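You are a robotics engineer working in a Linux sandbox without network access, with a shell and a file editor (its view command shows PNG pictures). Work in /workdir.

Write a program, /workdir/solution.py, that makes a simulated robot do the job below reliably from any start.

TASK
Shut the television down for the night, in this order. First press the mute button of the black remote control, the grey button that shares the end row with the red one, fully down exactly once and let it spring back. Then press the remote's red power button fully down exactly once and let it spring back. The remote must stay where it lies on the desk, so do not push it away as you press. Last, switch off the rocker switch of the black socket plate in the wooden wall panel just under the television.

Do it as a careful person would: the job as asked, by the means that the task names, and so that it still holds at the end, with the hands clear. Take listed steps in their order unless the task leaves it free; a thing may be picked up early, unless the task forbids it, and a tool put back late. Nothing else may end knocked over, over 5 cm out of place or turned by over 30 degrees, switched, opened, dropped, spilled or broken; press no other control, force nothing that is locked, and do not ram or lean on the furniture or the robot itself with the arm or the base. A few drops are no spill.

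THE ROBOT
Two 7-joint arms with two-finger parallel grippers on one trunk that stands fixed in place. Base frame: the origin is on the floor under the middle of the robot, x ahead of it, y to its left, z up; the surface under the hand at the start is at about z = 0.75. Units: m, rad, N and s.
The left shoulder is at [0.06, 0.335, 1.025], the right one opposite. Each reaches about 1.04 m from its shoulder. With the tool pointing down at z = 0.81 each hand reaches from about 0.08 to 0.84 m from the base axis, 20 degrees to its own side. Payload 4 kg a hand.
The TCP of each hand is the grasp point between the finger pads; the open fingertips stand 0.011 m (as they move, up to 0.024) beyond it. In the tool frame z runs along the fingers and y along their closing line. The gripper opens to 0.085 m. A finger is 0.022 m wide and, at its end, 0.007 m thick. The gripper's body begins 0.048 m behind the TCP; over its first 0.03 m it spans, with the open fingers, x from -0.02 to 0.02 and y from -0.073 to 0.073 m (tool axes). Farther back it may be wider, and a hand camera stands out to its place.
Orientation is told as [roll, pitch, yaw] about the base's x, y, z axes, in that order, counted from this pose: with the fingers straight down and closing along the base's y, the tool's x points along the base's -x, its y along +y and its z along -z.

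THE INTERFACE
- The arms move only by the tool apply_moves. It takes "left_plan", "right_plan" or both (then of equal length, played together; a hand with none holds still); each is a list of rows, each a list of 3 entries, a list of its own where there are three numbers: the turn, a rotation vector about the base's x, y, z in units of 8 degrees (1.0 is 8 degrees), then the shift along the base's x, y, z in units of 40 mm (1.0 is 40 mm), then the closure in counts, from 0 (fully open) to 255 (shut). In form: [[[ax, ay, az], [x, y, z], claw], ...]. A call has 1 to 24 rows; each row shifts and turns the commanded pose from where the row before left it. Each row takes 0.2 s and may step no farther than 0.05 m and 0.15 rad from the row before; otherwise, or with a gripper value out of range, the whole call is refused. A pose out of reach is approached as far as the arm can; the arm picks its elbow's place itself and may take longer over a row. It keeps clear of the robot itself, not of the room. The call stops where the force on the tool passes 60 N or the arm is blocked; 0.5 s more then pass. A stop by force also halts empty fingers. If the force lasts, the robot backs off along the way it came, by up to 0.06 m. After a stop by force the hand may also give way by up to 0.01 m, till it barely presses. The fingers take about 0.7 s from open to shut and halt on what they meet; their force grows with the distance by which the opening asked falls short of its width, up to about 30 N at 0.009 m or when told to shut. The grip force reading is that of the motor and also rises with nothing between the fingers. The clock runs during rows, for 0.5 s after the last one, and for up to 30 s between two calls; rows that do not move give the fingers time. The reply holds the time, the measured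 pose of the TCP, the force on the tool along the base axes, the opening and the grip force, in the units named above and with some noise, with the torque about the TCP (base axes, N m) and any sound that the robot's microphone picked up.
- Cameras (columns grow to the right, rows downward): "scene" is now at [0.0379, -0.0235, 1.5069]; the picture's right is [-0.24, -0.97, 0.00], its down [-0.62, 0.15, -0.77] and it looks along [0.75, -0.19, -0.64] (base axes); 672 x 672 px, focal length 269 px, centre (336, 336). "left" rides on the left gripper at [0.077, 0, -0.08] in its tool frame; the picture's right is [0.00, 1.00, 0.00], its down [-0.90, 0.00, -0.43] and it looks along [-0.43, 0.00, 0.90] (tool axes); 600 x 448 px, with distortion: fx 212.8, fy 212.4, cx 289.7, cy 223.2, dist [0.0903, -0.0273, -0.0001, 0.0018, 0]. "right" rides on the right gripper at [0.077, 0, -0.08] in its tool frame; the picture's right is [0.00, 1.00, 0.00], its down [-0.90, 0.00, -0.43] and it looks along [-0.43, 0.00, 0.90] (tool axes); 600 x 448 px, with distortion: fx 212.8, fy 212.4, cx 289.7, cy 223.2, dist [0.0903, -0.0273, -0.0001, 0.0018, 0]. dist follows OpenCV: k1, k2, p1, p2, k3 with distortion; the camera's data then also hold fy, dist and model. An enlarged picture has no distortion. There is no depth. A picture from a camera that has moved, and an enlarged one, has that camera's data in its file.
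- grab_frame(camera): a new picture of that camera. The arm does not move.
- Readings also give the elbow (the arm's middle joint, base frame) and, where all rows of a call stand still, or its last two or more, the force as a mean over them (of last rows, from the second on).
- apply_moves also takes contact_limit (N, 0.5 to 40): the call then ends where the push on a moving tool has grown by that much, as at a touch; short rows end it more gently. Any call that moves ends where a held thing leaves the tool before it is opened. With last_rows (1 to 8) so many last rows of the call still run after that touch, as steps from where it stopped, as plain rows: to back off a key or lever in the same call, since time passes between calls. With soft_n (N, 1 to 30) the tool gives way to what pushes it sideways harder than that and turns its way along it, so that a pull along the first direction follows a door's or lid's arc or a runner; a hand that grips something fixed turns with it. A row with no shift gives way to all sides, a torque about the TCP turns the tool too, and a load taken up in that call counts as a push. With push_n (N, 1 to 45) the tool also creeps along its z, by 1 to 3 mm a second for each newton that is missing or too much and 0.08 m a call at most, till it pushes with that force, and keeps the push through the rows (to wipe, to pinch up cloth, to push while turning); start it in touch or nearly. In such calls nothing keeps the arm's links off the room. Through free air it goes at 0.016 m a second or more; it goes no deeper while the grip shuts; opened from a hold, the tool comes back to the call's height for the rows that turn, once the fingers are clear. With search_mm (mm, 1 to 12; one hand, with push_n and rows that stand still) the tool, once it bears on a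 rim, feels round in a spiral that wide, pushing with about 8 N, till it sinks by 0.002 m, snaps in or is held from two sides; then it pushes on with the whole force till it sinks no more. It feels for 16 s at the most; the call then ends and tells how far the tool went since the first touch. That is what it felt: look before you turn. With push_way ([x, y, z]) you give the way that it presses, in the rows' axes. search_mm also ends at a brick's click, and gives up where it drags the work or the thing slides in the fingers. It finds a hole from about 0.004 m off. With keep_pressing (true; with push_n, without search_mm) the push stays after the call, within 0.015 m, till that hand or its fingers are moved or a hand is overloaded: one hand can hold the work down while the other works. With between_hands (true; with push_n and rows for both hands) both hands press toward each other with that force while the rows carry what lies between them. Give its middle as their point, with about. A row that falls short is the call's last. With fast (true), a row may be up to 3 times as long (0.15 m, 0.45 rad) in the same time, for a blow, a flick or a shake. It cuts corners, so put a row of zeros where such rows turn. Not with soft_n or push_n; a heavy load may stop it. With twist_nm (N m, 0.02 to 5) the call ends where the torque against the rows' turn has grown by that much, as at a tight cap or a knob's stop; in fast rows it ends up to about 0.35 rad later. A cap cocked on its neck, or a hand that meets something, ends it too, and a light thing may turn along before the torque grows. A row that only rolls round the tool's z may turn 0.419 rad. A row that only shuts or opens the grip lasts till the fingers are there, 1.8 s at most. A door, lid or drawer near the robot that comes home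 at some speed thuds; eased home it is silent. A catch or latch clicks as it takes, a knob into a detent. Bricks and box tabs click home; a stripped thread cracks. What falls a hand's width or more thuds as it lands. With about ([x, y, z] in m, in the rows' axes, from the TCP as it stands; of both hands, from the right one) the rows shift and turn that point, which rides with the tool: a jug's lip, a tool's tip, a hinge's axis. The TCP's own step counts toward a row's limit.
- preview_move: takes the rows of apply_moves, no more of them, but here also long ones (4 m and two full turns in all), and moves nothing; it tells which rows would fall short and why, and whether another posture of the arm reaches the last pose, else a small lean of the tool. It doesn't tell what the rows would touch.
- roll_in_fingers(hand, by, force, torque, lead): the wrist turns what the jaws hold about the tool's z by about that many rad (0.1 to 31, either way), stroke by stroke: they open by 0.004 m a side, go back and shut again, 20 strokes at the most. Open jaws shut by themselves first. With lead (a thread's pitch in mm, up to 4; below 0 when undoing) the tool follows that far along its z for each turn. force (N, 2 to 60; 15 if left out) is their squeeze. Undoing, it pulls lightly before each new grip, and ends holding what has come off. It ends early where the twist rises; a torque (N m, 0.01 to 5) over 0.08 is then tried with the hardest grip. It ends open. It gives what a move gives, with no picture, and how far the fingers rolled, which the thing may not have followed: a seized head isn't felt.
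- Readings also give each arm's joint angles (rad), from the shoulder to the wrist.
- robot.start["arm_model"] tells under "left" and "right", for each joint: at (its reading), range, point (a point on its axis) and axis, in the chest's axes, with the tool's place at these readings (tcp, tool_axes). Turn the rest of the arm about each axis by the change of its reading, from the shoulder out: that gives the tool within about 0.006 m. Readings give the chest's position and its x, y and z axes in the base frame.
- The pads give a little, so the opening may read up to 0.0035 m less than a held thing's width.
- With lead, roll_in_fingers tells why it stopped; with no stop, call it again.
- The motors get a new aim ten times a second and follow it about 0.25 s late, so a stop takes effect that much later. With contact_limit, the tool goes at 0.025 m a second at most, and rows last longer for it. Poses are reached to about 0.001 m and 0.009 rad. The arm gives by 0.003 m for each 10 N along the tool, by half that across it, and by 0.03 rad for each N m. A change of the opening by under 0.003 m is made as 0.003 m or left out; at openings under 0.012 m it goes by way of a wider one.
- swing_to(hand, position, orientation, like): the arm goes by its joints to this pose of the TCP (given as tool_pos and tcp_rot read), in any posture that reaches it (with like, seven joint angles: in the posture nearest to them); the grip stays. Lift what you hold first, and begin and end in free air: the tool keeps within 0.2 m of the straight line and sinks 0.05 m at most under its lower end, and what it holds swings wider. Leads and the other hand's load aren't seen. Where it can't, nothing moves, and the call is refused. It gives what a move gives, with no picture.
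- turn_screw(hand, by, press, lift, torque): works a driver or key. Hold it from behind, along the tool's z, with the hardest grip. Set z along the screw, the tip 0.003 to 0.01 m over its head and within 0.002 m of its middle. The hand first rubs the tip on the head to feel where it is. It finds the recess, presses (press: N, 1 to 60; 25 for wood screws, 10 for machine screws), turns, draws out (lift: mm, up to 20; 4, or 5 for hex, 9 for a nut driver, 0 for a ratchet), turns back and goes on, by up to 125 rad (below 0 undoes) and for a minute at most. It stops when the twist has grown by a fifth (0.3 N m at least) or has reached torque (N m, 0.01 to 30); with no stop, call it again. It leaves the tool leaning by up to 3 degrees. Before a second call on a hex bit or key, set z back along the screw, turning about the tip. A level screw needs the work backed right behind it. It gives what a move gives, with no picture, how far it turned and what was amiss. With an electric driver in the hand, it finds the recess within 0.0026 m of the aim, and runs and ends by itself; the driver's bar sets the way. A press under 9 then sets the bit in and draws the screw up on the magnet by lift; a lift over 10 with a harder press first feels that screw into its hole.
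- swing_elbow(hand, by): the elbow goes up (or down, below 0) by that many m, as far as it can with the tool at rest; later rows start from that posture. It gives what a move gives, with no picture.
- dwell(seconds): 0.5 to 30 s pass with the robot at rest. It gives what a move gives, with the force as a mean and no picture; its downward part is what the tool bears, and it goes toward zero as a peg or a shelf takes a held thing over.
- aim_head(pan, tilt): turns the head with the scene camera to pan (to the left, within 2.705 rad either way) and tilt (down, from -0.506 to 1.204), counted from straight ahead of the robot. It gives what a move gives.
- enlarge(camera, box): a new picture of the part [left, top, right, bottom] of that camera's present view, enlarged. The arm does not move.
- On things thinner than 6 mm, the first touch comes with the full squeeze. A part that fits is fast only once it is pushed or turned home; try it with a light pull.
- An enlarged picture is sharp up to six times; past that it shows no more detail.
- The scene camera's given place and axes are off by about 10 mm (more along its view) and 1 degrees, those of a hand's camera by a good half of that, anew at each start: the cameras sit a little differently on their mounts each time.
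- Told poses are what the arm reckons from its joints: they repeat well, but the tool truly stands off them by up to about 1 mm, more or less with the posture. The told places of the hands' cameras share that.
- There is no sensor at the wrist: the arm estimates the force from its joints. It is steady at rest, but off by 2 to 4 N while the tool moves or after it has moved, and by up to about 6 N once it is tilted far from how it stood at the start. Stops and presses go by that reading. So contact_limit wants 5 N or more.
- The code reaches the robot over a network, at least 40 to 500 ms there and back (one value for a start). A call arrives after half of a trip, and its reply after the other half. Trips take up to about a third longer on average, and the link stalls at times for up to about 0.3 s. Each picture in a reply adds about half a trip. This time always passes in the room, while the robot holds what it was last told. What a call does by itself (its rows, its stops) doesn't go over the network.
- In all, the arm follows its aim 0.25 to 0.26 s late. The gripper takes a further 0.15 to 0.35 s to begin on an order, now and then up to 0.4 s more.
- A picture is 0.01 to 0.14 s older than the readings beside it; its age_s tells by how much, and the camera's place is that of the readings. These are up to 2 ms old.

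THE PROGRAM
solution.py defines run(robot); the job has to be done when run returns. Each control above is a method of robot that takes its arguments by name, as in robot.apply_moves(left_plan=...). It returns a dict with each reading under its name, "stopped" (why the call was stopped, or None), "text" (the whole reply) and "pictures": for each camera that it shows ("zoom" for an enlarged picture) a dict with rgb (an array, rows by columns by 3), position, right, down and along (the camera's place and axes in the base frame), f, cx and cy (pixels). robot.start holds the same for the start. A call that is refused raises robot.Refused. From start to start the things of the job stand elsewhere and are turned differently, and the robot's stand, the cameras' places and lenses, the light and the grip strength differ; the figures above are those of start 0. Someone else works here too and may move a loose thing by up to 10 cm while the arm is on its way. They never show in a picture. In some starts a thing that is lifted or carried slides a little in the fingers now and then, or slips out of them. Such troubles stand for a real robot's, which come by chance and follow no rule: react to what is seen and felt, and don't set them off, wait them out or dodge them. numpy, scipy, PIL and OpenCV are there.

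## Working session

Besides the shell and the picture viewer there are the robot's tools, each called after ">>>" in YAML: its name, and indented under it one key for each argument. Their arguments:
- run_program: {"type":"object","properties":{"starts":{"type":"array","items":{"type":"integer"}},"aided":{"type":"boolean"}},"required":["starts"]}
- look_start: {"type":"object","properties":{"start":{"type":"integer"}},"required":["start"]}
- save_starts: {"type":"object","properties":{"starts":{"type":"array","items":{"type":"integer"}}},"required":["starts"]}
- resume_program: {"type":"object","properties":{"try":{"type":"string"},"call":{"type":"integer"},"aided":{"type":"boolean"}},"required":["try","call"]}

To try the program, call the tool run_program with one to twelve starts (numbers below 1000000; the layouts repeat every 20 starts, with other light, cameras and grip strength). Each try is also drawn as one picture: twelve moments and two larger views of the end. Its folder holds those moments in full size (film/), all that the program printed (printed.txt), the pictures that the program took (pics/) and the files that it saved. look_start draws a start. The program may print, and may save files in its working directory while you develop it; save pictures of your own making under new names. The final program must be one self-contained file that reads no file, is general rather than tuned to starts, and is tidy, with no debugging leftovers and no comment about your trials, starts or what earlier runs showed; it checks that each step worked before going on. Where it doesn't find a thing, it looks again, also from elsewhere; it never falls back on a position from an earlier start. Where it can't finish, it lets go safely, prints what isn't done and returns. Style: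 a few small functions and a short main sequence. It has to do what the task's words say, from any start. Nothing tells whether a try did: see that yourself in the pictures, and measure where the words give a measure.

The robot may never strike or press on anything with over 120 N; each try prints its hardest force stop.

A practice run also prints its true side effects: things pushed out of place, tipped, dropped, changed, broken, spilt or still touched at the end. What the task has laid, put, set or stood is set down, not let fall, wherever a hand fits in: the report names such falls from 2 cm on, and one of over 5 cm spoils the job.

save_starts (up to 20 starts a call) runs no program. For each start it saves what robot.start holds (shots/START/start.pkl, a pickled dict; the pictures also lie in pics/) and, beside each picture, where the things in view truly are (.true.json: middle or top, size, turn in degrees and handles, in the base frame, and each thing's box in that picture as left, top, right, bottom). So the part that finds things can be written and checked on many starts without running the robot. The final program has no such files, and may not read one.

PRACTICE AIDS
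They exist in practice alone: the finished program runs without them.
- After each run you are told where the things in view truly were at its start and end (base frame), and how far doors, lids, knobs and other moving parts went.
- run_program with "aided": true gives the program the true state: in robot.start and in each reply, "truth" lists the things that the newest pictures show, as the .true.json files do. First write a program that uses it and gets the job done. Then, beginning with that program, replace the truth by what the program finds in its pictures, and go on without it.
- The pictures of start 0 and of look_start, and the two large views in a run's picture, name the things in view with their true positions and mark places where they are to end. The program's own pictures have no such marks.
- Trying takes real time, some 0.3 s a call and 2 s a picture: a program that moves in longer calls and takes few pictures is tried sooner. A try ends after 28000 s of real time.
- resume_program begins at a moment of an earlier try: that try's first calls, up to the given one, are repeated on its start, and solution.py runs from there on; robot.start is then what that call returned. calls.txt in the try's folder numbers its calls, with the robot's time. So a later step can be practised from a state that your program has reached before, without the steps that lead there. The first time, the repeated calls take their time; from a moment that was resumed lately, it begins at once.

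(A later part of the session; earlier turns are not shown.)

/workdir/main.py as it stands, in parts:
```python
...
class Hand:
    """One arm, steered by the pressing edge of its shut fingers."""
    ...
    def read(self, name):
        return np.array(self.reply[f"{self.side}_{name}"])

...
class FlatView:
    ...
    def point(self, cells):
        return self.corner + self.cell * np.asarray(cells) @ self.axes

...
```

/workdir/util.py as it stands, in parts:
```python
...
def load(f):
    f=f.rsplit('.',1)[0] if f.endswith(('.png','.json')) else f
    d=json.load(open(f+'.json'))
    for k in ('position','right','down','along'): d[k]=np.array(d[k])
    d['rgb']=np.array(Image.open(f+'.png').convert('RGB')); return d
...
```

>>> run_program:
  starts: [67,31,32,33,35,37,38,39]

```text
start 67: the program ran to its end; ended at 97 s after 74 calls; force stops 0; side effects: none; picture: runs/025_start67/film.png
truly, at the start (base frame, m): remote mute button middle [0.326, 0.009, 0.769], slid to -0.0 (shut 0.0, open 0.002); remote power button middle [0.301, 0.012, 0.769], slid to -0.0 (shut 0.0, open 0.002); spare socket switch middle [0.991, -0.153, 0.814], turned to 14.0 degrees (shut 0.0, open 14.0); television remote middle [0.307, -0.053, 0.759], turned -6.0 degrees; teaspoon middle [0.505, -0.35, 0.757], turned 98.0 degrees; teaspoon middle [0.55, -0.345, 0.757], turned 94.0 degrees; spray bottle middle [0.665, 0.314, 0.853], turned -165.0 degrees; coaster middle [0.38, -0.32, 0.753], turned -78.0 degrees; mug middle [0.65, -0.285, 0.792], turned -140.0 degrees; mug middle [0.61, -0.145, 0.792], turned -125.0 degrees; remote channel down button middle [0.316, -0.087, 0.769], slid to -0.0 (shut 0.0, open 0.002); remote number three button middle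 [0.324, -0.008, 0.769], slid to -0.0 (shut 0.0, open 0.002); remote channel up button middle [0.318, -0.07, 0.769], slid to -0.0 (shut 0.0, open 0.002); remote number two button middle [0.312, -0.006, 0.769], slid to -0.0 (shut 0.0, open 0.002); remote number six button middle [0.323, -0.021, 0.769], slid to -0.0 (shut 0.0, open 0.002); remote volume down button middle [0.291, -0.085, 0.769], slid to -0.0 (shut 0.0, open 0.002)
truly, at the end (base frame, m): remote mute button middle [0.326, 0.009, 0.769], slid to -0.0 (shut 0.0, open 0.002); remote power button middle [0.301, 0.012, 0.769], slid to -0.0 (shut 0.0, open 0.002); spare socket switch middle [0.991, -0.153, 0.814], turned to -0.0 degrees (shut 0.0, open 14.0); television remote middle [0.308, -0.053, 0.759], turned -6.0 degrees; used tea bag middle [0.495, -0.525, 0.759]; tea bag dish middle [0.495, -0.525, 0.758], turned -90.0 degrees; coaster middle [0.38, -0.32, 0.753], turned -78.0 degrees; teaspoon middle [0.505, -0.35, 0.757], turned 98.0 degrees; tea caddy lid middle [0.637, -0.515, 0.791], turned to -0.0 degrees (shut 0.0, open 100.0); teaspoon middle [0.55, -0.345, 0.757], turned 94.0 degrees
truly, parts that move: remote mute button slides from 0 (shut) to 2 (open) mm: -0 at the start, -0 to 2 on the way, -0 at the end; remote power button slides from 0 (shut) to 2 (open) mm: -0 at the start, -0 to 2 on the way, -0 at the end; spare socket switch turns from 0 (shut) to 14 (open) degrees: 14 at the start, -0 to 14 on the way, -0 at the end; remote channel down button slides from 0 (shut) to 2 (open) mm: -0 at the start, -0 to -0 on the way, -0 at the end; remote number three button slides from 0 (shut) to 2 (open) mm: -0 at the start, -0 to -0 on the way, -0 at the end; remote channel up button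 slides from 0 (shut) to 2 (open) mm: -0 at the start, -0 to -0 on the way, -0 at the end; remote number two button slides from 0 (shut) to 2 (open) mm: -0 at the start, -0 to -0 on the way, -0 at the end; remote number six button slides from 0 (shut) to 2 (open) mm: -0 at the start, -0 to -0 on the way, -0 at the end
mute button pressed
power button pressed
socket switched off

start 31: the program ran to its end; ended at 92 s after 71 calls; force stops 0; side effects: none; picture: runs/025_start31/film.png
truly, at the start (base frame, m): remote mute button middle [0.765, 0.103, 0.769], slid to -0.0 (shut 0.0, open 0.002); remote power button middle [0.764, 0.128, 0.769], slid to -0.0 (shut 0.0, open 0.002); spare socket switch middle [0.941, -0.153, 0.814], turned to 14.0 degrees (shut 0.0, open 14.0); television remote middle [0.702, 0.113, 0.759], turned -88.0 degrees; mug middle [0.56, -0.145, 0.792], turned -125.0 degrees; spray bottle middle [0.615, 0.314, 0.853], turned -165.0 degrees; mug middle [0.6, -0.285, 0.792], turned -140.0 degrees; remote volume down button middle [0.668, 0.124, 0.769], slid to -0.0 (shut 0.0, open 0.002); teaspoon middle [0.5, -0.345, 0.757], turned 94.0 degrees; remote channel down button middle [0.669, 0.099, 0.769], slid to -0.0 (shut 0.0, open 0.002); teaspoon middle [0.455, -0.35, 0.757], turned 98.0 degrees; remote volume up button middle [0.685, 0.125, 0.769], slid to -0.0 (shut 0.0, open 0.002); remote channel up button middle [0.686, 0.1, 0.769], slid to -0.0 (shut 0.0, open 0.002); remote number zero button middle [0.706, 0.113, 0.769], slid to -0.0 (shut 0.0, open 0.002); remote number seven button middle [0.72, 0.126, 0.769], slid to -0.0 (shut 0.0, open 0.002); remote number eight button middle [0.72, 0.114, 0.769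], slid to -0.0 (shut 0.0, open 0.002)
truly, at the end (base frame, m): remote mute button middle [0.763, 0.104, 0.769], slid to -0.0 (shut 0.0, open 0.002); spare socket switch middle [0.941, -0.153, 0.814], turned to -0.0 degrees (shut 0.0, open 14.0); television remote middle [0.699, 0.114, 0.759], turned -88.0 degrees; used tea bag middle [0.445, -0.525, 0.759]; tea bag dish middle [0.445, -0.525, 0.758], turned -90.0 degrees; coaster middle [0.33, -0.32, 0.753], turned -78.0 degrees; teaspoon middle [0.455, -0.35, 0.757], turned 98.0 degrees; tea caddy lid middle [0.587, -0.515, 0.791], turned to -0.0 degrees (shut 0.0, open 100.0); teaspoon middle [0.5, -0.345, 0.757], turned 94.0 degrees; tea caddy middle [0.59, -0.515, 0.768], turned -90.0 degrees
truly, parts that move: remote mute button slides from 0 (shut) to 2 (open) mm: -0 at the start, -0 to 2 on the way, -0 at the end; remote power button slides from 0 (shut) to 2 (open) mm: -0 at the start, -0 to 2 on the way, -0 at the end; spare socket switch turns from 0 (shut) to 14 (open) degrees: 14 at the start, -0 to 14 on the way, -0 at the end; remote volume down button slides from 0 (shut) to 2 (open) mm: -0 at the start, -0 to -0 on the way, -0 at the end; remote channel down button slides from 0 (shut) to 2 (open) mm: -0 at the start, -0 to -0 on the way, -0 at the end; remote volume up button slides from 0 (shut) to 2 (open) mm: -0 at the start, -0 to -0 on the way, -0 at the end; remote channel up button slides from 0 (shut) to 2 (open) mm: -0 at the start, -0 to -0 on the way, -0 at the end; remote number zero button slides from 0 (shut) to 2 (open) mm: -0 at the start, -0 to -0 on the way, -0 at the end
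mute button pressed
power button pressed
socket switched off

start 32: the program ran to its end; ended at 107 s after 70 calls; force stops 0; side effects: none; picture: runs/025_start32/film.png
truly, at the start (base frame, m): remote mute button middle [0.367, -0.105, 0.769], slid to -0.0 (shut 0.0, open 0.002); remote power button middle [0.378, -0.083, 0.769], slid to -0.0 (shut 0.0, open 0.002); spare socket switch middle [0.941, -0.153, 0.814], turned to 14.0 degrees (shut 0.0, open 14.0); television remote middle [0.315, -0.066, 0.759], turned -116.0 degrees; spray trigger middle [0.637, 0.32, 0.917], turned to -0.0 degrees (shut 0.0, open 20.0); spray bottle middle [0.615, 0.314, 0.853], turned -165.0 degrees; mug middle [0.6, -0.285, 0.792], turned -140.0 degrees; teaspoon middle [0.5, -0.345, 0.757], turned 94.0 degrees; teaspoon middle [0.455, -0.35, 0.757], turned 98.0 degrees; tea caddy lid middle [0.587, -0.515, 0.791], turned to -0.0 degrees (shut 0.0, open 100.0); tea caddy middle [0.59, -0.515, 0.768], turned -90.0 degrees; used tea bag middle [0.445, -0.525, 0.759]; mug middle [0.56, -0.145, 0.792], turned -125.0 degrees; tea bag dish middle [0.445, -0.525, 0.758], turned -90.0 degrees; lid middle [0.835, -0.32, 0.96], turned -80.0 degrees; coaster middle [0.33, -0.32, 0.753], turned -78.0 degrees
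truly, at the end (base frame, m): remote mute button middle [0.367, -0.106, 0.769], slid to -0.0 (shut 0.0, open 0.002); remote power button middle [0.378, -0.083, 0.769], slid to -0.0 (shut 0.0, open 0.002); spare socket switch middle [0.941, -0.153, 0.814], turned to -0.0 degrees (shut 0.0, open 14.0); television remote middle [0.316, -0.066, 0.759], turned -116.0 degrees; used tea bag middle [0.445, -0.525, 0.759]; tea bag dish middle [0.445, -0.525, 0.758], turned -90.0 degrees; coaster middle [0.33, -0.32, 0.753], turned -78.0 degrees; teaspoon middle [0.455, -0.35, 0.757], turned 98.0 degrees; tea caddy lid middle [0.587, -0.515, 0.791], turned to -0.0 degrees (shut 0.0, open 100.0); spray trigger middle [0.637, 0.32, 0.917], turned to -0.0 degrees (shut 0.0, open 20.0); teaspoon middle [0.5, -0.345, 0.757], turned 94.0 degrees; tea caddy middle [0.59, -0.515, 0.768], turned -90.0 degrees
truly, parts that move: remote mute button slides from 0 (shut) to 2 (open) mm: -0 at the start, -0 to 2 on the way, -0 at the end; remote power button slides from 0 (shut) to 2 (open) mm: -0 at the start, -0 to 2 on the way, -0 at the end; spare socket switch turns from 0 (shut) to 14 (open) degrees: 14 at the start, -0 to 14 on the way, -0 at the end; spray trigger turns from 0 (shut) to 20 (open) degrees: -0 at the start, -0 to -0 on the way, -0 at the end; tea caddy lid turns from 0 (shut) to 100 (open) degrees: -0 at the start, -0 to -0 on the way, -0 at the end; remote number two button slides from 0 (shut) to 2 (open) mm: -0 at the start, -0 to -0 on the way, -0 at the end; remote number three button slides from 0 (shut) to 2 (open) mm: -0 at the start, -0 to -0 on the way, -0 at the end; remote number one button slides from 0 (shut) to 2 (open) mm: -0 at the start, -0 to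 -0 on the way, -0 at the end
mute button pressed
power button pressed
socket switched off

start 33: the program ran to its end; ended at 104 s after 69 calls; force stops 0; side effects: none; picture: runs/025_start33/film.png
truly, at the start (base frame, m): remote mute button middle [0.427, 0.128, 0.769], slid to -0.0 (shut 0.0, open 0.002); remote power button middle [0.409, 0.145, 0.769], slid to -0.0 (shut 0.0, open 0.002); spare socket switch middle [0.991, -0.153, 0.814], turned to 14.0 degrees (shut 0.0, open 14.0); television remote middle [0.375, 0.09, 0.759], turned -43.0 degrees; mug middle [0.61, -0.145, 0.792], turned -125.0 degrees; remote number three button middle [0.416, 0.115, 0.769], slid to -0.0 (shut 0.0, open 0.002); remote number two button middle [0.406, 0.124, 0.769], slid to -0.0 (shut 0.0, open 0.002); remote number one button middle [0.397, 0.132, 0.769], slid to -0.0 (shut 0.0, open 0.002); remote number six button middle [0.406, 0.105, 0.769], slid to -0.0 (shut 0.0, open 0.002); remote number five button middle [0.397, 0.114, 0.769], slid to -0.0 (shut 0.0, open 0.002); remote number four button middle [0.388, 0.122, 0.769], slid to -0.0 (shut 0.0, open 0.002); spray bottle middle [0.665, 0.314, 0.853], turned -165.0 degrees; remote number nine button middle [0.396, 0.095, 0.769], slid to -0.0 (shut 0.0, open 0.002); remote number eight button middle [0.387, 0.103, 0.769], slid to -0.0 (shut 0.0, open 0.002); remote number seven button middle [0.378, 0.112, 0.769], slid to -0.0 (shut 0.0, open 0.002); mug middle [0.65, -0.285, 0.792], turned -140.0 degrees
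truly, at the end (base frame, m): remote mute button middle [0.426, 0.128, 0.769], slid to -0.0 (shut 0.0, open 0.002); spare socket switch middle [0.991, -0.153, 0.814], turned to -0.0 degrees (shut 0.0, open 14.0); television remote middle [0.374, 0.09, 0.759], turned -43.0 degrees; used tea bag middle [0.495, -0.525, 0.759]; tea bag dish middle [0.495, -0.525, 0.758], turned -90.0 degrees; coaster middle [0.38, -0.32, 0.753], turned -78.0 degrees; teaspoon middle [0.505, -0.35, 0.757], turned 98.0 degrees; tea caddy lid middle [0.637, -0.515, 0.791], turned to -0.0 degrees (shut 0.0, open 100.0); teaspoon middle [0.55, -0.345, 0.757], turned 94.0 degrees
truly, parts that move: remote mute button slides from 0 (shut) to 2 (open) mm: -0 at the start, -0 to 2 on the way, -0 at the end; remote power button slides from 0 (shut) to 2 (open) mm: -0 at the start, -0 to 2 on the way, -0 at the end; spare socket switch turns from 0 (shut) to 14 (open) degrees: 14 at the start, -0 to 14 on the way, -0 at the end; remote number three button slides from 0 (shut) to 2 (open) mm: -0 at the start, -0 to -0 on the way, -0 at the end; remote number two button slides from 0 (shut) to 2 (open) mm: -0 at the start, -0 to -0 on the way, -0 at the end; remote number one button slides from 0 (shut) to 2 (open) mm: -0 at the start, -0 to -0 on the way, -0 at the end; remote number six button slides from 0 (shut) to 2 (open) mm: -0 at the start, -0 to -0 on the way, -0 at the end; remote number five button slides from 0 (shut) to 2 (open) mm: -0 at the start, -0 to -0 on the way, -0 at the end
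mute button pressed
power button pressed
socket switched off

start 35: the program ran to its end; ended at 85 s after 68 calls; force stops 0; side effects: none; picture: runs/025_start35/film.png
truly, at the start (base frame, m): remote mute button middle [0.352, 0.255, 0.769], slid to -0.0 (shut 0.0, open 0.002); remote power button middle [0.35, 0.23, 0.769], slid to -0.0 (shut 0.0, open 0.002); spare socket switch middle [0.941, -0.153, 0.814], turned to 14.0 degrees (shut 0.0, open 14.0); television remote middle [0.415, 0.237, 0.759], turned 85.0 degrees; remote volume down button middle [0.447, 0.222, 0.769], slid to -0.0 (shut 0.0, open 0.002); remote channel down button middle [0.449, 0.247, 0.769], slid to -0.0 (shut 0.0, open 0.002); remote volume up button middle [0.43, 0.223, 0.769], slid to -0.0 (shut 0.0, open 0.002); remote channel up button middle [0.432, 0.248, 0.769], slid to -0.0 (shut 0.0, open 0.002); mug middle [0.56, -0.145, 0.792], turned -125.0 degrees; spray bottle middle [0.615, 0.314, 0.853], turned -165.0 degrees; remote number zero button middle [0.41, 0.238, 0.769], slid to -0.0 (shut 0.0, open 0.002); remote number seven button middle [0.395, 0.226, 0.769], slid to -0.0 (shut 0.0, open 0.002); remote number eight button middle [0.396, 0.239, 0.769], slid to -0.0 (shut 0.0, open 0.002); remote number nine button middle [0.397, 0.251, 0.769], slid to -0.0 (shut 0.0, open 0.002); remote number four button middle [0.381, 0.228, 0.769], slid to -0.0 (shut 0.0, open 0.002); remote number five button middle [0.382, 0.24, 0.769], slid to -0.0 (shut 0.0, open 0.002)
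truly, at the end (base frame, m): remote mute button middle [0.352, 0.255, 0.769], slid to -0.0 (shut 0.0, open 0.002); remote power button middle [0.349, 0.23, 0.769], slid to -0.0 (shut 0.0, open 0.002); spare socket switch middle [0.941, -0.153, 0.814], turned to -0.0 degrees (shut 0.0, open 14.0); television remote middle [0.414, 0.237, 0.759], turned 85.0 degrees; used tea bag middle [0.445, -0.525, 0.759]; tea bag dish middle [0.445, -0.525, 0.758], turned -90.0 degrees; coaster middle [0.33, -0.32, 0.753], turned -78.0 degrees; teaspoon middle [0.455, -0.35, 0.757], turned 98.0 degrees; tea caddy lid middle [0.587, -0.515, 0.791], turned to -0.0 degrees (shut 0.0, open 100.0); remote number three button middle [0.368, 0.254, 0.769], slid to -0.0 (shut 0.0, open 0.002); remote number two button middle [0.367, 0.241, 0.769], slid to -0.0 (shut 0.0, open 0.002); remote number five button middle [0.381, 0.24, 0.769], slid to -0.0 (shut 0.0, open 0.002); teaspoon middle [0.5, -0.345, 0.757], turned 94.0 degrees; remote number eight button middle [0.395, 0.239, 0.769], slid to -0.0 (shut 0.0, open 0.002); remote number one button middle [0.366, 0.229, 0.769], slid to -0.0 (shut 0.0, open 0.002); remote number zero button middle [0.409, 0.238, 0.769], slid to -0.0 (shut 0.0, open 0.002)
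truly, parts that move: remote mute button slides from 0 (shut) to 2 (open) mm: -0 at the start, -0 to 2 on the way, -0 at the end; remote power button slides from 0 (shut) to 2 (open) mm: -0 at the start, -0 to 2 on the way, -0 at the end; spare socket switch turns from 0 (shut) to 14 (open) degrees: 14 at the start, -0 to 14 on the way, -0 at the end; remote volume down button slides from 0 (shut) to 2 (open) mm: -0 at the start, -0 to -0 on the way, -0 at the end; remote channel down button slides from 0 (shut) to 2 (open) mm: -0 at the start, -0 to -0 on the way, -0 at the end; remote volume up button slides from 0 (shut) to 2 (open) mm: -0 at the start, -0 to -0 on the way, -0 at the end; remote channel up button slides from 0 (shut) to 2 (open) mm: -0 at the start, -0 to -0 on the way, -0 at the end; remote number zero button slides from 0 (shut) to 2 (open) mm: -0 at the start, -0 to -0 on the way, -0 at the end
mute button pressed
power button pressed
socket switched off

start 37: the program ran to its end; ended at 103 s after 56 calls; force stops 0; side effects: none; picture: runs/025_start37/film.png
truly, at the start (base frame, m): remote mute button middle [0.411, -0.204, 0.769], slid to -0.0 (shut 0.0, open 0.002); remote power button middle [0.434, -0.195, 0.769], slid to -0.0 (shut 0.0, open 0.002); spare socket switch middle [0.941, -0.153, 0.814], turned to 14.0 degrees (shut 0.0, open 14.0); television remote middle [0.399, -0.14, 0.759], turned -158.0 degrees; tea caddy lid middle [0.587, -0.515, 0.791], turned to -0.0 degrees (shut 0.0, open 100.0); remote volume down button middle [0.398, -0.105, 0.769], slid to -0.0 (shut 0.0, open 0.002); teaspoon middle [0.455, -0.35, 0.757], turned 98.0 degrees; teaspoon middle [0.5, -0.345, 0.757], turned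 94.0 degrees; remote channel down button middle [0.375, -0.114, 0.769], slid to -0.0 (shut 0.0, open 0.002); remote volume up button middle [0.404, -0.12, 0.769], slid to -0.0 (shut 0.0, open 0.002); remote channel up button middle [0.381, -0.13, 0.769], slid to -0.0 (shut 0.0, open 0.002); mug middle [0.6, -0.285, 0.792], turned -140.0 degrees; used tea bag middle [0.445, -0.525, 0.759]; tea bag dish middle [0.445, -0.525, 0.758], turned -90.0 degrees; remote number zero button middle [0.401, -0.144, 0.769], slid to -0.0 (shut 0.0, open 0.002); tea caddy middle [0.59, -0.515, 0.768], turned -90.0 degrees
truly, at the end (base frame, m): remote mute button middle [0.41, -0.205, 0.769], slid to -0.0 (shut 0.0, open 0.002); remote power button middle [0.434, -0.195, 0.769], slid to -0.0 (shut 0.0, open 0.002); spare socket switch middle [0.941, -0.153, 0.814], turned to 14.0 degrees (shut 0.0, open 14.0); television remote middle [0.399, -0.141, 0.759], turned -159.0 degrees; used tea bag middle [0.445, -0.525, 0.759]; tea bag dish middle [0.445, -0.525, 0.758], turned -90.0 degrees; coaster middle [0.33, -0.32, 0.753], turned -78.0 degrees; teaspoon middle [0.455, -0.35, 0.757], turned 98.0 degrees; tea caddy lid middle [0.587, -0.515, 0.791], turned to -0.0 degrees (shut 0.0, open 100.0); teaspoon middle [0.5, -0.345, 0.757], turned 94.0 degrees; tea caddy middle [0.59, -0.515, 0.768], turned -90.0 degrees
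truly, parts that move: remote mute button slides from 0 (shut) to 2 (open) mm: -0 at the start, -0 to 2 on the way, -0 at the end; remote power button slides from 0 (shut) to 2 (open) mm: -0 at the start, -0 to 2 on the way, -0 at the end; spare socket switch turns from 0 (shut) to 14 (open) degrees: 14 at the start, 14 to 14 on the way, 14 at the end; tea caddy lid turns from 0 (shut) to 100 (open) degrees: -0 at the start, -0 to -0 on the way, -0 at the end; remote volume down button slides from 0 (shut) to 2 (open) mm: -0 at the start, -0 to -0 on the way, -0 at the end; remote channel down button slides from 0 (shut) to 2 (open) mm: -0 at the start, -0 to -0 on the way, -0 at the end; remote volume up button slides from 0 (shut) to 2 (open) mm: -0 at the start, -0 to -0 on the way, -0 at the end; remote channel up button slides from 0 (shut) to 2 (open) mm: -0 at the start, -0 to -0 on the way, -0 at the end
mute button pressed
power button pressed
trying again: the right hand did not reach [ 0.795 -0.086  0.967]
not done: the socket switch (the right hand did not reach [ 0.795 -0.086  0.968])

start 38: the program ran to its end; ended at 100 s after 71 calls; force stops 0; side effects: none; picture: runs/025_start38/film.png
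truly, at the start (base frame, m): remote mute button middle [0.223, 0.017, 0.769], slid to -0.0 (shut 0.0, open 0.002); spare socket switch middle [0.941, -0.153, 0.814], turned to 14.0 degrees (shut 0.0, open 14.0); television remote middle [0.284, -0.007, 0.759], turned 80.0 degrees; teaspoon middle [0.5, -0.345, 0.757], turned 94.0 degrees; mug middle [0.6, -0.285, 0.792], turned -140.0 degrees; teaspoon middle [0.455, -0.35, 0.757], turned 98.0 degrees; tea caddy lid middle [0.587, -0.515, 0.791], turned to -0.0 degrees (shut 0.0, open 100.0); tea caddy middle [0.59, -0.515, 0.768], turned -90.0 degrees; used tea bag middle [0.445, -0.525, 0.759]; tea bag dish middle [0.445, -0.525, 0.758], turned -90.0 degrees; spray trigger middle [0.636, 0.32, 0.917], turned to -0.0 degrees (shut 0.0, open 20.0); coaster middle [0.33, -0.32, 0.753], turned -78.0 degrees; remote channel down button middle [0.319, 0.0, 0.769], slid to -0.0 (shut 0.0, open 0.002); lid middle [0.83, -0.43, 0.96], turned -110.0 degrees; remote channel up button middle [0.302, 0.003, 0.769], slid to -0.0 (shut 0.0, open 0.002); lid middle [0.835, -0.32, 0.96], turned -80.0 degrees
truly, at the end (base frame, m): remote mute button middle [0.222, 0.017, 0.769], slid to -0.0 (shut 0.0, open 0.002); remote power button middle [0.217, -0.007, 0.769], slid to -0.0 (shut 0.0, open 0.002); spare socket switch middle [0.941, -0.153, 0.814], turned to -0.0 degrees (shut 0.0, open 14.0); television remote middle [0.282, -0.006, 0.759], turned 80.0 degrees; used tea bag middle [0.445, -0.525, 0.759]; tea bag dish middle [0.445, -0.525, 0.758], turned -90.0 degrees; coaster middle [0.33, -0.32, 0.753], turned -78.0 degrees; teaspoon middle [0.455, -0.35, 0.757], turned 98.0 degrees; tea caddy lid middle [0.587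, -0.515, 0.791], turned to -0.0 degrees (shut 0.0, open 100.0); teaspoon middle [0.5, -0.345, 0.757], turned 94.0 degrees; tea caddy middle [0.59, -0.515, 0.768], turned -90.0 degrees
truly, parts that move: remote mute button slides from 0 (shut) to 2 (open) mm: -0 at the start, -0 to 2 on the way, -0 at the end; spare socket switch turns from 0 (shut) to 14 (open) degrees: 14 at the start, -0 to 14 on the way, -0 at the end; tea caddy lid turns from 0 (shut) to 100 (open) degrees: -0 at the start, -0 to -0 on the way, -0 at the end; spray trigger turns from 0 (shut) to 20 (open) degrees: -0 at the start, -0 to -0 on the way, -0 at the end; remote channel down button slides from 0 (shut) to 2 (open) mm: -0 at the start, -0 to -0 on the way, -0 at the end; remote channel up button slides from 0 (shut) to 2 (open) mm: -0 at the start, -0 to -0 on the way, -0 at the end; remote power button slides from 0 (shut) to 2 (open) mm: -0 at the start, -0 to 2 on the way, -0 at the end; remote number two button slides from 0 (shut) to 2 (open) mm: -0 at the start, -0 to -0 on the way, -0 at the end
mute button pressed
power button pressed
socket switched off

start 39: the program ran to its end; ended at 93 s after 71 calls; force stops 0; side effects: none; picture: runs/025_start39/film.png
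truly, at the start (base frame, m): spare socket switch middle [0.941, -0.153, 0.814], turned to 14.0 degrees (shut 0.0, open 14.0); television remote middle [0.67, -0.026, 0.759], turned -89.0 degrees; spray bottle middle [0.615, 0.314, 0.853], turned -165.0 degrees; mug middle [0.6, -0.285, 0.792], turned -140.0 degrees; teaspoon middle [0.5, -0.345, 0.757], turned 94.0 degrees; teaspoon middle [0.455, -0.35, 0.757], turned 98.0 degrees; mug middle [0.56, -0.145, 0.792], turned -125.0 degrees; coaster middle [0.33, -0.32, 0.753], turned -78.0 degrees; remote volume down button middle [0.637, -0.014, 0.769], slid to -0.0 (shut 0.0, open 0.002); remote volume up button middle [0.654, -0.014, 0.769], slid to -0.0 (shut 0.0, open 0.002); remote channel down button middle [0.637, -0.039, 0.769], slid to -0.0 (shut 0.0, open 0.002); remote channel up button middle [0.654, -0.039, 0.769], slid to -0.0 (shut 0.0, open 0.002); remote number seven button middle [0.689, -0.013, 0.769], slid to -0.0 (shut 0.0, open 0.002); remote number zero button middle [0.675, -0.026, 0.769], slid to -0.0 (shut 0.0, open 0.002); tray middle [0.66, 0.383, 0.759], turned -93.0 degrees; sugar pot middle [0.725, -0.245, 0.771], turned -90.0 degrees
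truly, at the end (base frame, m): spare socket switch middle [0.941, -0.153, 0.814], turned to -0.0 degrees (shut 0.0, open 14.0); television remote middle [0.668, -0.026, 0.759], turned -89.0 degrees; used tea bag middle [0.445, -0.525, 0.759]; tea bag dish middle [0.445, -0.525, 0.758], turned -90.0 degrees; coaster middle [0.33, -0.32, 0.753], turned -78.0 degrees; teaspoon middle [0.455, -0.35, 0.757], turned 98.0 degrees; tea caddy lid middle [0.587, -0.515, 0.791], turned to -0.0 degrees (shut 0.0, open 100.0); teaspoon middle [0.5, -0.345, 0.757], turned 94.0 degrees; tea caddy middle [0.59, -0.515, 0.768], turned -90.0 degrees
truly, parts that move: spare socket switch turns from 0 (shut) to 14 (open) degrees: 14 at the start, -0 to 14 on the way, -0 at the end; remote volume down button slides from 0 (shut) to 2 (open) mm: -0 at the start, -0 to -0 on the way, -0 at the end; remote volume up button slides from 0 (shut) to 2 (open) mm: -0 at the start, -0 to -0 on the way, -0 at the end; remote channel down button slides from 0 (shut) to 2 (open) mm: -0 at the start, -0 to -0 on the way, -0 at the end; remote channel up button slides from 0 (shut) to 2 (open) mm: -0 at the start, -0 to -0 on the way, -0 at the end; remote number seven button slides from 0 (shut) to 2 (open) mm: -0 at the start, -0 to -0 on the way, -0 at the end; remote number zero button slides from 0 (shut) to 2 (open) mm: -0 at the start, -0 to -0 on the way, -0 at the end; tea caddy lid turns from 0 (shut) to 100 (open) degrees: -0 at the start, -0 to -0 on the way, -0 at the end
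mute button pressed
power button pressed
socket switched off
```

View /workdir/runs/025_start37/film.png

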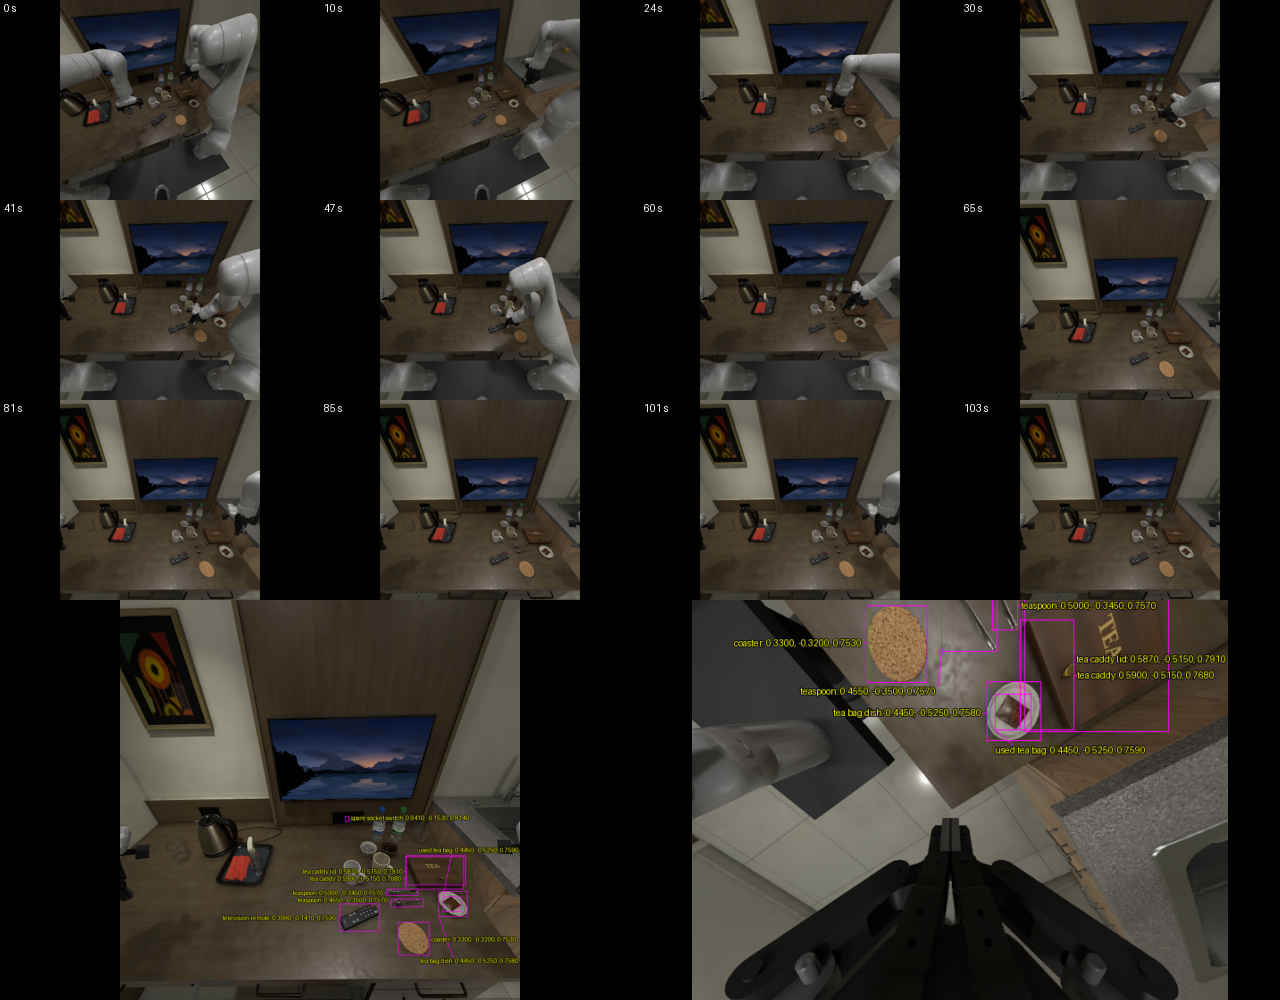

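```bash
cd /workdir && tail -22 runs/025_start37/calls.txt; cp solution.py final_a.py; cat > solution.py <<'E'
import sys
sys.path.insert(0, "/workdir")
from harness import *

def run(robot):
    print(robot.start["text"])
E
```

```text
35 56.3 s apply_moves
36 57.4 s apply_moves
37 60.0 s apply_moves
38 62.6 s apply_moves
39 64.2 s aim_head
40 64.6 s grab_frame
41 65.2 s enlarge
42 71.3 s apply_moves
43 71.7 s grab_frame
44 72.2 s enlarge
45 75.5 s apply_moves
46 81.2 s apply_moves
47 83.0 s apply_moves
48 84.5 s aim_head
49 84.8 s grab_frame
50 85.3 s enlarge
51 91.2 s apply_moves
52 91.6 s grab_frame
53 92.2 s enlarge
54 95.5 s apply_moves
55 101.2 s apply_moves
56 103.1 s apply_moves
```

>>> resume_program:
  try: "025_start37"
  call: 45

```text
start 37: the program ran to its end; ended at 76 s after 0 calls; force stops 0; side effects: none; picture: runs/026_start37/film.png
truly, at the start (base frame, m): remote mute button middle [0.411, -0.204, 0.769], slid to -0.0 (shut 0.0, open 0.002); remote power button middle [0.434, -0.195, 0.769], slid to -0.0 (shut 0.0, open 0.002); spare socket switch middle [0.941, -0.153, 0.814], turned to 14.0 degrees (shut 0.0, open 14.0); television remote middle [0.399, -0.14, 0.759], turned -158.0 degrees; tea caddy lid middle [0.587, -0.515, 0.791], turned to -0.0 degrees (shut 0.0, open 100.0); remote volume down button middle [0.398, -0.105, 0.769], slid to -0.0 (shut 0.0, open 0.002); teaspoon middle [0.455, -0.35, 0.757], turned 98.0 degrees; teaspoon middle [0.5, -0.345, 0.757], turned 94.0 degrees; remote channel down button middle [0.375, -0.114, 0.769], slid to -0.0 (shut 0.0, open 0.002); remote volume up button middle [0.404, -0.12, 0.769], slid to -0.0 (shut 0.0, open 0.002); remote channel up button middle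 [0.381, -0.13, 0.769], slid to -0.0 (shut 0.0, open 0.002); mug middle [0.6, -0.285, 0.792], turned -140.0 degrees; used tea bag middle [0.445, -0.525, 0.759]; tea bag dish middle [0.445, -0.525, 0.758], turned -90.0 degrees; remote number zero button middle [0.401, -0.144, 0.769], slid to -0.0 (shut 0.0, open 0.002); tea caddy middle [0.59, -0.515, 0.768], turned -90.0 degrees
truly, at the end (base frame, m): remote mute button middle [0.41, -0.205, 0.769], slid to -0.0 (shut 0.0, open 0.002); remote power button middle [0.434, -0.195, 0.769], slid to -0.0 (shut 0.0, open 0.002); spare socket switch middle [0.941, -0.153, 0.814], turned to 14.0 degrees (shut 0.0, open 14.0); television remote middle [0.399, -0.141, 0.759], turned -159.0 degrees; lid middle [0.835, -0.32, 0.96], turned -80.0 degrees; still water bottle middle [0.835, -0.32, 0.856], turned -80.0 degrees; sugar pot middle [0.725, -0.245, 0.771], turned -90.0 degrees; mug middle [0.56, -0.145, 0.792], turned -125.0 degrees; lid middle [0.83, -0.43, 0.96], turned -110.0 degrees; mug middle [0.6, -0.285, 0.792], turned -140.0 degrees; instant coffee pot middle [0.725, -0.355, 0.771], turned -90.0 degrees; sparkling water bottle middle [0.83, -0.43, 0.856], turned -110.0 degrees; remote number one button middle [0.427, -0.18, 0.769], slid to -0.0 (shut 0.0, open 0.002); remote number four button middle [0.422, -0.167, 0.769], slid to -0.0 (shut 0.0, open 0.002); teaspoon middle [0.5, -0.345, 0.757], turned 94.0 degrees; remote number seven button middle [0.417, -0.154, 0.769], slid to -0.0 (shut 0.0, open 0.002)
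truly, parts that move: remote mute button slides from 0 (shut) to 2 (open) mm: -0 at the start, -0 to 2 on the way, -0 at the end; remote power button slides from 0 (shut) to 2 (open) mm: -0 at the start, -0 to 2 on the way, -0 at the end; spare socket switch turns from 0 (shut) to 14 (open) degrees: 14 at the start, 14 to 14 on the way, 14 at the end; tea caddy lid turns from 0 (shut) to 100 (open) degrees: -0 at the start, -0 to -0 on the way, -0 at the end; remote volume down button slides from 0 (shut) to 2 (open) mm: -0 at the start, -0 to -0 on the way, -0 at the end; remote channel down button slides from 0 (shut) to 2 (open) mm: -0 at the start, -0 to -0 on the way, -0 at the end; remote volume up button slides from 0 (shut) to 2 (open) mm: -0 at the start, -0 to -0 on the way, -0 at the end; remote channel up button slides from 0 (shut) to 2 (open) mm: -0 at the start, -0 to -0 on the way, -0 at the end
clock: 75.5
left_tool_pos: [0.3063, 0.5108, 1.084]
left_tcp_rot: [0.0, 0.002, 2.182]
left_ft_force: [-1.0, 0.6, 1.8]
left_wrist_torque: [-0.18, -0.18, 0.14]
left_width: 0.0
left_finger_force: 22.2
left_joint angles: [-0.054, -0.03, 0.572, 1.763, 0.014, 1.405, 1.585]
left_elbow: [0.0509, 0.3361, 1.4451]
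right_tool_pos: [0.7616, -0.1168, 1.0474]
right_tcp_rot: [0.531, -0.515, -1.112]
right_ft_force: [-0.1, 0.5, -0.5]
right_wrist_torque: [-0.26, -0.11, -0.16]
right_width: 0.0
right_finger_force: 21.7
right_joint angles: [3.061, -1.105, 1.574, 1.168, 1.84, 1.569, 1.11]
right_elbow: [0.4331, -0.3482, 1.2201]
right hand out of reach, approached as far as the arm can: row 10 (row 10: joint 1 at its end (1 is at the shoulder); short by 0.008 m and 0.07 rad)
right joints allow a turn about the tool's z of: [4.189, -1.92]
chest position: [0.0001, -0.0, 1.0246]
chest axes: [[1.0, 0.0, 0.0], [0.0, 1.0, 0.0], [0.0, 0.0, 1.0]]
head pan, tilt: [0.002, 0.55]
```

```bash
cd /workdir && python3 - <<'E'
import pickle,numpy as np,glob
np.set_printoptions(precision=2,suppress=True,linewidth=200)
for n in range(20):
    s=pickle.load(open(f'shots/{n}/start.pkl','rb'))
    print(n,np.array(s['left_joint angles']),np.array(s['right_joint angles']),np.array(s['left_tool_pos']),np.array(s['right_tool_pos']))
s=pickle.load(open('shots/0/start.pkl','rb'))
import pprint
for side in ('left','right'):
    m=s['arm_model'][side]
    pprint.pprint(m,width=200,compact=True)
E
cat model.py | head -60
```

```text
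0 [ 0.07  0.59 -0.53  1.42  0.3   1.21  2.51] [-0.43  0.47 -0.94  1.55  0.39  1.32  2.58] [0.53 0.14 0.96] [ 0.48 -0.25  1.02]
1 [ 0.14  0.62 -0.49  1.36  0.29  1.24  2.48] [-0.31  0.51 -0.85  1.55  0.4   1.25  2.54] [0.53 0.11 0.96] [ 0.49 -0.22  0.99]
2 [-0.12  0.49 -0.7   1.35  0.31  1.41  2.57] [-0.26  0.58 -0.85  1.57  0.46  1.21  2.47] [0.51 0.19 1.04] [ 0.5  -0.21  0.96]
3 [ 0.01  0.58 -0.61  1.4   0.34  1.27  2.49] [-0.83  0.64 -1.54  1.59  0.64  1.54  2.41] [0.52 0.15 0.98] [ 0.45 -0.31  1.05]
4 [-0.09  0.62 -0.75  1.46  0.44  1.23  2.42] [-0.64  0.68 -1.41  1.58  0.68  1.46  2.33] [0.52 0.16 0.96] [ 0.47 -0.27  1.01]
5 [-0.05  0.4  -0.49  1.36  0.19  1.42  2.71] [-0.    0.37 -0.69  1.48  0.23  1.38  2.44] [0.5  0.21 1.06] [ 0.44 -0.13  1.05]
6 [-0.18  0.49 -0.67  1.54  0.32  1.22  2.59] [-0.25  0.56 -0.87  1.48  0.43  1.3   2.48] [0.5  0.21 0.98] [ 0.51 -0.2   0.99]
7 [ 0.24  0.37 -0.43  1.4   0.15  1.41  2.48] [-0.67  0.68 -1.2   1.42  0.64  1.46  2.62] [0.45 0.1  1.06] [ 0.53 -0.34  1.01]
8 [-0.27  0.64 -1.1   1.34  0.56  1.49  2.36] [-0.59  0.76 -1.14  1.5   0.7   1.33  2.54] [0.51 0.18 1.04] [ 0.54 -0.32  0.95]
9 [-0.23  0.47 -0.8   1.36  0.34  1.44  2.58] [-0.56  0.61 -1.31  1.47  0.59  1.5   2.4 ] [0.5  0.21 1.05] [ 0.48 -0.25  1.04]
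10 [ 0.39  0.42 -0.31  1.29  0.13  1.45  2.45] [-0.52  0.71 -1.07  1.43  0.63  1.36  2.58] [0.46 0.07 1.06] [ 0.55 -0.3   0.98]
11 [-0.13  0.58 -0.75  1.48  0.41  1.24  2.47] [-0.21  0.57 -0.84  1.47  0.43  1.29  2.47] [0.51 0.18 0.97] [ 0.51 -0.19  0.99]
12 [ 0.64  0.29 -0.13  1.56  0.04  1.29  2.37] [ 0.29  0.58  0.9   1.41 -0.46  1.37 -2.52] [0.37 0.05 1.03] [ 0.54 -0.44  1.  ]
13 [-0.34  0.69 -0.82  1.4   0.51  1.27  2.63] [-0.31  0.53 -0.86  1.56  0.42  1.24  2.52] [0.57 0.27 0.95] [ 0.5  -0.22  0.98]
14 [-0.02  0.53 -0.61  1.39  0.31  1.31  2.54] [-0.72  0.7  -1.47  1.62  0.7   1.47  2.33] [0.52 0.16 1.  ] [ 0.46 -0.28  1.01]
15 [-0.43  0.62 -0.81  1.45  0.46  1.26  2.71] [-0.06  0.61 -0.74  1.41  0.41  1.29  2.44] [0.55 0.31 0.97] [ 0.52 -0.15  0.98]
16 [ 0.07  0.58 -0.62  1.26  0.33  1.4   2.48] [-0.7   0.59 -1.41  1.5   0.58  1.54  2.44] [0.53 0.12 1.02] [ 0.47 -0.28  1.06]
17 [ 0.38  0.5  -0.35  1.47  0.17  1.2   2.39] [ 0.51  0.39  0.98  1.55 -0.33  1.37 -2.63] [0.46 0.06 0.97] [ 0.48 -0.4   1.04]
18 [-0.06  0.54 -0.64  1.44  0.32  1.28  2.54] [ 0.56  0.69  1.24  1.52 -0.66  1.4  -2.42] [0.52 0.17 0.99] [ 0.53 -0.39  0.98]
19 [-0.18  0.54 -0.72  1.56  0.37  1.19  2.54] [-0.44  0.57 -1.16  1.43  0.53  1.47  2.44] [0.5  0.2  0.96] [ 0.49 -0.23  1.04]
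{'at': [0.06807, 0.58887, -0.53163, 1.42332, 0.30561, 1.21108, 2.50786],
 'axis': [[0.0, 0.0, -1.0], [0.068, 0.9977, 0.0], [0.5541, -0.0378, 0.8316], [0.4792, 0.8313, -0.2816], [0.7547, -0.5541, -0.3513], [0.5918, 0.8061, 0.0001], [0.0007, -0.0004, -1.0]],
 'point': [[0.06, 0.33, -0.1284], [0.0604, 0.3354, 0.0], [0.1774, 0.3338, 0.1749], [0.2909, 0.3205, 0.3517], [0.4451, 0.1997, 0.2803], [0.525, 0.1409, 0.243], [0.525, 0.1407, 0.0756]],
 'range': [[-3.05433, 3.05433], [-2.19911, 2.19911], [-3.05433, 3.05433], [0.03491, 2.53073], [-3.05433, 3.05433], [-2.04204, 2.04204], [-3.05433, 3.05433]],
 'slides': [False, False, False, False, False, False, False],
 'tcp': [0.5251, 0.1406, -0.0665],
 'tool_axes': [[-1.0, -0.0004, -0.0007], [-0.0004, 1.0, -0.0004], [0.0007, -0.0004, -1.0]]}
{'at': [-0.42691, 0.4749, -0.93777, 1.54828, 0.38921, 1.31737, 2.58553],
 'axis': [[0.0, 0.0, 1.0], [0.414, 0.9103, 0.0], [-0.4163, 0.1893, -0.8893], [-0.4077, 0.8354, 0.3687], [-0.8219, -0.5116, 0.2504], [-0.5281, 0.8492, 0.0014], [0.0004, -0.0014, 1.0]],
 'point': [[0.06, -0.33, -0.1284], [0.0578, -0.3349, 0.0], [0.1427, -0.3805, 0.1871], [0.2277, -0.415, 0.3765], [0.3964, -0.3031, 0.3267], [0.4834, -0.2487, 0.3002], [0.4832, -0.2484, 0.1327]],
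 'range': [[-3.05433, 3.05433], [-2.19911, 2.19911], [-3.05433, 3.05433], [0.03491, 2.53073], [-3.05433, 3.05433], [-2.04204, 2.04204], [-3.05433, 3.05433]],
 'slides': [False, False, False, False, False, False, False],
 'tcp': [0.4831, -0.2481, -0.0093],
 'tool_axes': [[-1.0, -0.0004, 0.0004], [-0.0004, 1.0, 0.0014], [-0.0004, 0.0014, -1.0]]}
import json,glob,numpy as np,collections
D=collections.defaultdict(list)
for f in glob.glob('shots/*/pics/000_scene.true.json'):
    T={}
    for c in ('scene','left','right'):
        for t in json.load(open(f.replace('scene',c)))['things']: T[t['name']]=t
    r=T['television remote'];a=np.radians(r['yaw']);R=np.array([[np.cos(a),-np.sin(a)],[np.sin(a),np.cos(a)]])
    for n,t in T.items():
        if n.startswith('remote'): D[n].append(R.T@(np.array(t['centre'][:2])-r['centre'][:2]))
for n,v in sorted(D.items()): print(n,len(v),np.round(np.mean(v,0)*1000,1),np.round(np.std(v,0)*1000,1))
```

```bash
cd /workdir && cat > solution.py <<'E'
import sys
sys.path.insert(0, "/workdir")
import main
from main import *
old = Hand.move
def move(self, point, angles):
    try:
        old(self, point, angles)
    finally:
        print(self.side[0], point.round(2), np.degrees(angles).round(), self.read("joint angles").round(2))
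Hand.move = move
E
```

```text
(no output)
```

>>> run_program:
  starts: [37]
  aided: true

```text
start 37: the program ran to its end; ended at 114 s after 67 calls; force stops 0; side effects: none; picture: runs/027_start37/film.png
truly, at the start (base frame, m): remote mute button middle [0.411, -0.204, 0.769], slid to -0.0 (shut 0.0, open 0.002); remote power button middle [0.434, -0.195, 0.769], slid to -0.0 (shut 0.0, open 0.002); spare socket switch middle [0.941, -0.153, 0.814], turned to 14.0 degrees (shut 0.0, open 14.0); television remote middle [0.399, -0.14, 0.759], turned -158.0 degrees; tea caddy lid middle [0.587, -0.515, 0.791], turned to -0.0 degrees (shut 0.0, open 100.0); remote volume down button middle [0.398, -0.105, 0.769], slid to -0.0 (shut 0.0, open 0.002); teaspoon middle [0.455, -0.35, 0.757], turned 98.0 degrees; teaspoon middle [0.5, -0.345, 0.757], turned 94.0 degrees; remote channel down button middle [0.375, -0.114, 0.769], slid to -0.0 (shut 0.0, open 0.002); remote volume up button middle [0.404, -0.12, 0.769], slid to -0.0 (shut 0.0, open 0.002); remote channel up button middle [0.381, -0.13, 0.769], slid to -0.0 (shut 0.0, open 0.002); mug middle [0.6, -0.285, 0.792], turned -140.0 degrees; used tea bag middle [0.445, -0.525, 0.759]; tea bag dish middle [0.445, -0.525, 0.758], turned -90.0 degrees; remote number zero button middle [0.401, -0.144, 0.769], slid to -0.0 (shut 0.0, open 0.002); tea caddy middle [0.59, -0.515, 0.768], turned -90.0 degrees
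truly, at the end (base frame, m): remote mute button middle [0.41, -0.206, 0.769], slid to -0.0 (shut 0.0, open 0.002); remote power button middle [0.433, -0.196, 0.769], slid to -0.0 (shut 0.0, open 0.002); spare socket switch middle [0.941, -0.153, 0.814], turned to -0.0 degrees (shut 0.0, open 14.0); television remote middle [0.398, -0.142, 0.759], turned -158.0 degrees; used tea bag middle [0.445, -0.525, 0.759]; tea bag dish middle [0.445, -0.525, 0.758], turned -90.0 degrees; coaster middle [0.33, -0.32, 0.753], turned -78.0 degrees; teaspoon middle [0.455, -0.35, 0.757], turned 98.0 degrees; tea caddy lid middle [0.587, -0.515, 0.791], turned to -0.0 degrees (shut 0.0, open 100.0); teaspoon middle [0.5, -0.345, 0.757], turned 94.0 degrees; tea caddy middle [0.59, -0.515, 0.768], turned -90.0 degrees
truly, parts that move: remote mute button slides from 0 (shut) to 2 (open) mm: -0 at the start, -0 to 2 on the way, -0 at the end; remote power button slides from 0 (shut) to 2 (open) mm: -0 at the start, -0 to 2 on the way, -0 at the end; spare socket switch turns from 0 (shut) to 14 (open) degrees: 14 at the start, -0 to 14 on the way, -0 at the end; tea caddy lid turns from 0 (shut) to 100 (open) degrees: -0 at the start, -0 to -0 on the way, -0 at the end; remote volume down button slides from 0 (shut) to 2 (open) mm: -0 at the start, -0 to -0 on the way, -0 at the end; remote channel down button slides from 0 (shut) to 2 (open) mm: -0 at the start, -0 to -0 on the way, -0 at the end; remote volume up button slides from 0 (shut) to 2 (open) mm: -0 at the start, -0 to -0 on the way, -0 at the end; remote channel up button slides from 0 (shut) to 2 (open) mm: -0 at the start, -0 to -0 on the way, -0 at the end
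l [0.3  0.52 1.06] [125.   0.   0.] [-0.06 -0.03  0.57  1.76  0.01  1.41  1.58]
r [ 0.3  -0.52  1.06] [-125.   -0.   -0.] [-0.08 -0.03  0.55  1.77  0.01  1.4   1.58]
   guess [ 0.444 -0.206  0.771  3.526] right [-116.   22.    0.]
r [ 0.44 -0.22  1.  ] [-116.    4.    0.] [ 0.4   0.21  0.18  1.69 -0.1   1.21  0.92]
r [ 0.42 -0.22  0.99] [-116.    4. -100.] [ 0.56  0.18  0.39  1.79 -0.13  1.14 -0.77]
r [ 0.34 -0.24  0.99] [-151.   22.  -50.] [ 0.56 -0.27  0.32  2.25 -0.02  0.78 -0.59]
r [ 0.38 -0.28  1.  ] [-116.   22.    0.] [ 1.12 -0.16  1.21  2.04 -0.25  1.02  1.31]
r [ 0.41 -0.24  0.87] [-116.   22.    0.] [ 0.84  0.38  1.13  2.26 -0.98  0.91  2.06]
   view 5 [16, 16, 16, 16, 16] [ 423.4 -199.7  771.8 3528.1] 0.22
r [ 0.4  -0.23  0.84] [-116.   22.    0.] [ 0.76  0.47  1.03  2.33 -1.16  0.86  2.23]
   confirm 16 16 0.9
r [ 0.41 -0.21  0.78] [-116.   22.    0.] [ 0.73  0.64  0.91  2.34 -1.44  0.85  2.42]
   confirm 12 12 0.9
   push 13.0 11 1 [ 412.2 -204.6  768.7]
mute button pressed
r [ 0.42 -0.22  0.84] [-116.   22.    0.] [ 0.78  0.5   1.01  2.26 -1.17  0.88  2.18]
   confirm 15 15 1.8
r [ 0.43 -0.2   0.78] [-116.   22.    0.] [ 0.72  0.67  0.89  2.26 -1.41  0.87  2.34]
   confirm 12 12 1.7
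   push 13.0 9 1 [ 435.5 -195.4  768.5]
power button pressed
r [ 0.3  -0.52  1.06] [-125.   -0.   -0.] [ 0.86 -0.19  1.31  1.77  0.18  1.43  1.38]
   plate [ 0.924 -0.163  0.861  0.   ] right [  0. -50.   0.]
r [ 0.77 -0.16  1.09] [  0. -34.   0.] [ 0.6   0.59  0.56  1.08 -0.22  0.96  3.  ]
r [ 0.79 -0.09  0.97] [-30. -50. -90.] [ 1.04  1.17  1.27  0.94 -0.44  0.93  0.68]
r [ 0.82 -0.15  0.93] [  0. -50. -90.] [ 0.67  0.79  0.55  1.48 -0.42  0.13  1.54]
r [ 0.85 -0.11  0.91] [-30. -50.   0.] [ 0.83  1.18  0.85  0.84 -0.    0.82  2.  ]
r [ 0.88 -0.15  0.87] [  0. -50.   0.] [0.49 0.96 0.36 1.31 0.18 0.08 2.57]
   view 5 [1, 1, 1, 1, 1] [ 936.2 -153.5  828.6   -0. ] 0.22
r [ 0.92 -0.15  0.83] [  0. -50.   0.] [0.43 1.1  0.33 1.13 0.19 0.1  2.56]
   push 13.0 9 1 [ 939.7 -153.2  827. ]
r [ 0.88 -0.15  0.87] [  0. -50.   0.] [0.49 0.96 0.36 1.3  0.23 0.1  2.52]
   after [1.3  0.34]
socket switched off
r [ 0.3  -0.52  1.06] [-125.   -0.   -0.] [ 0.91 -0.25  1.29  1.78  0.24  1.43  1.3 ]
```

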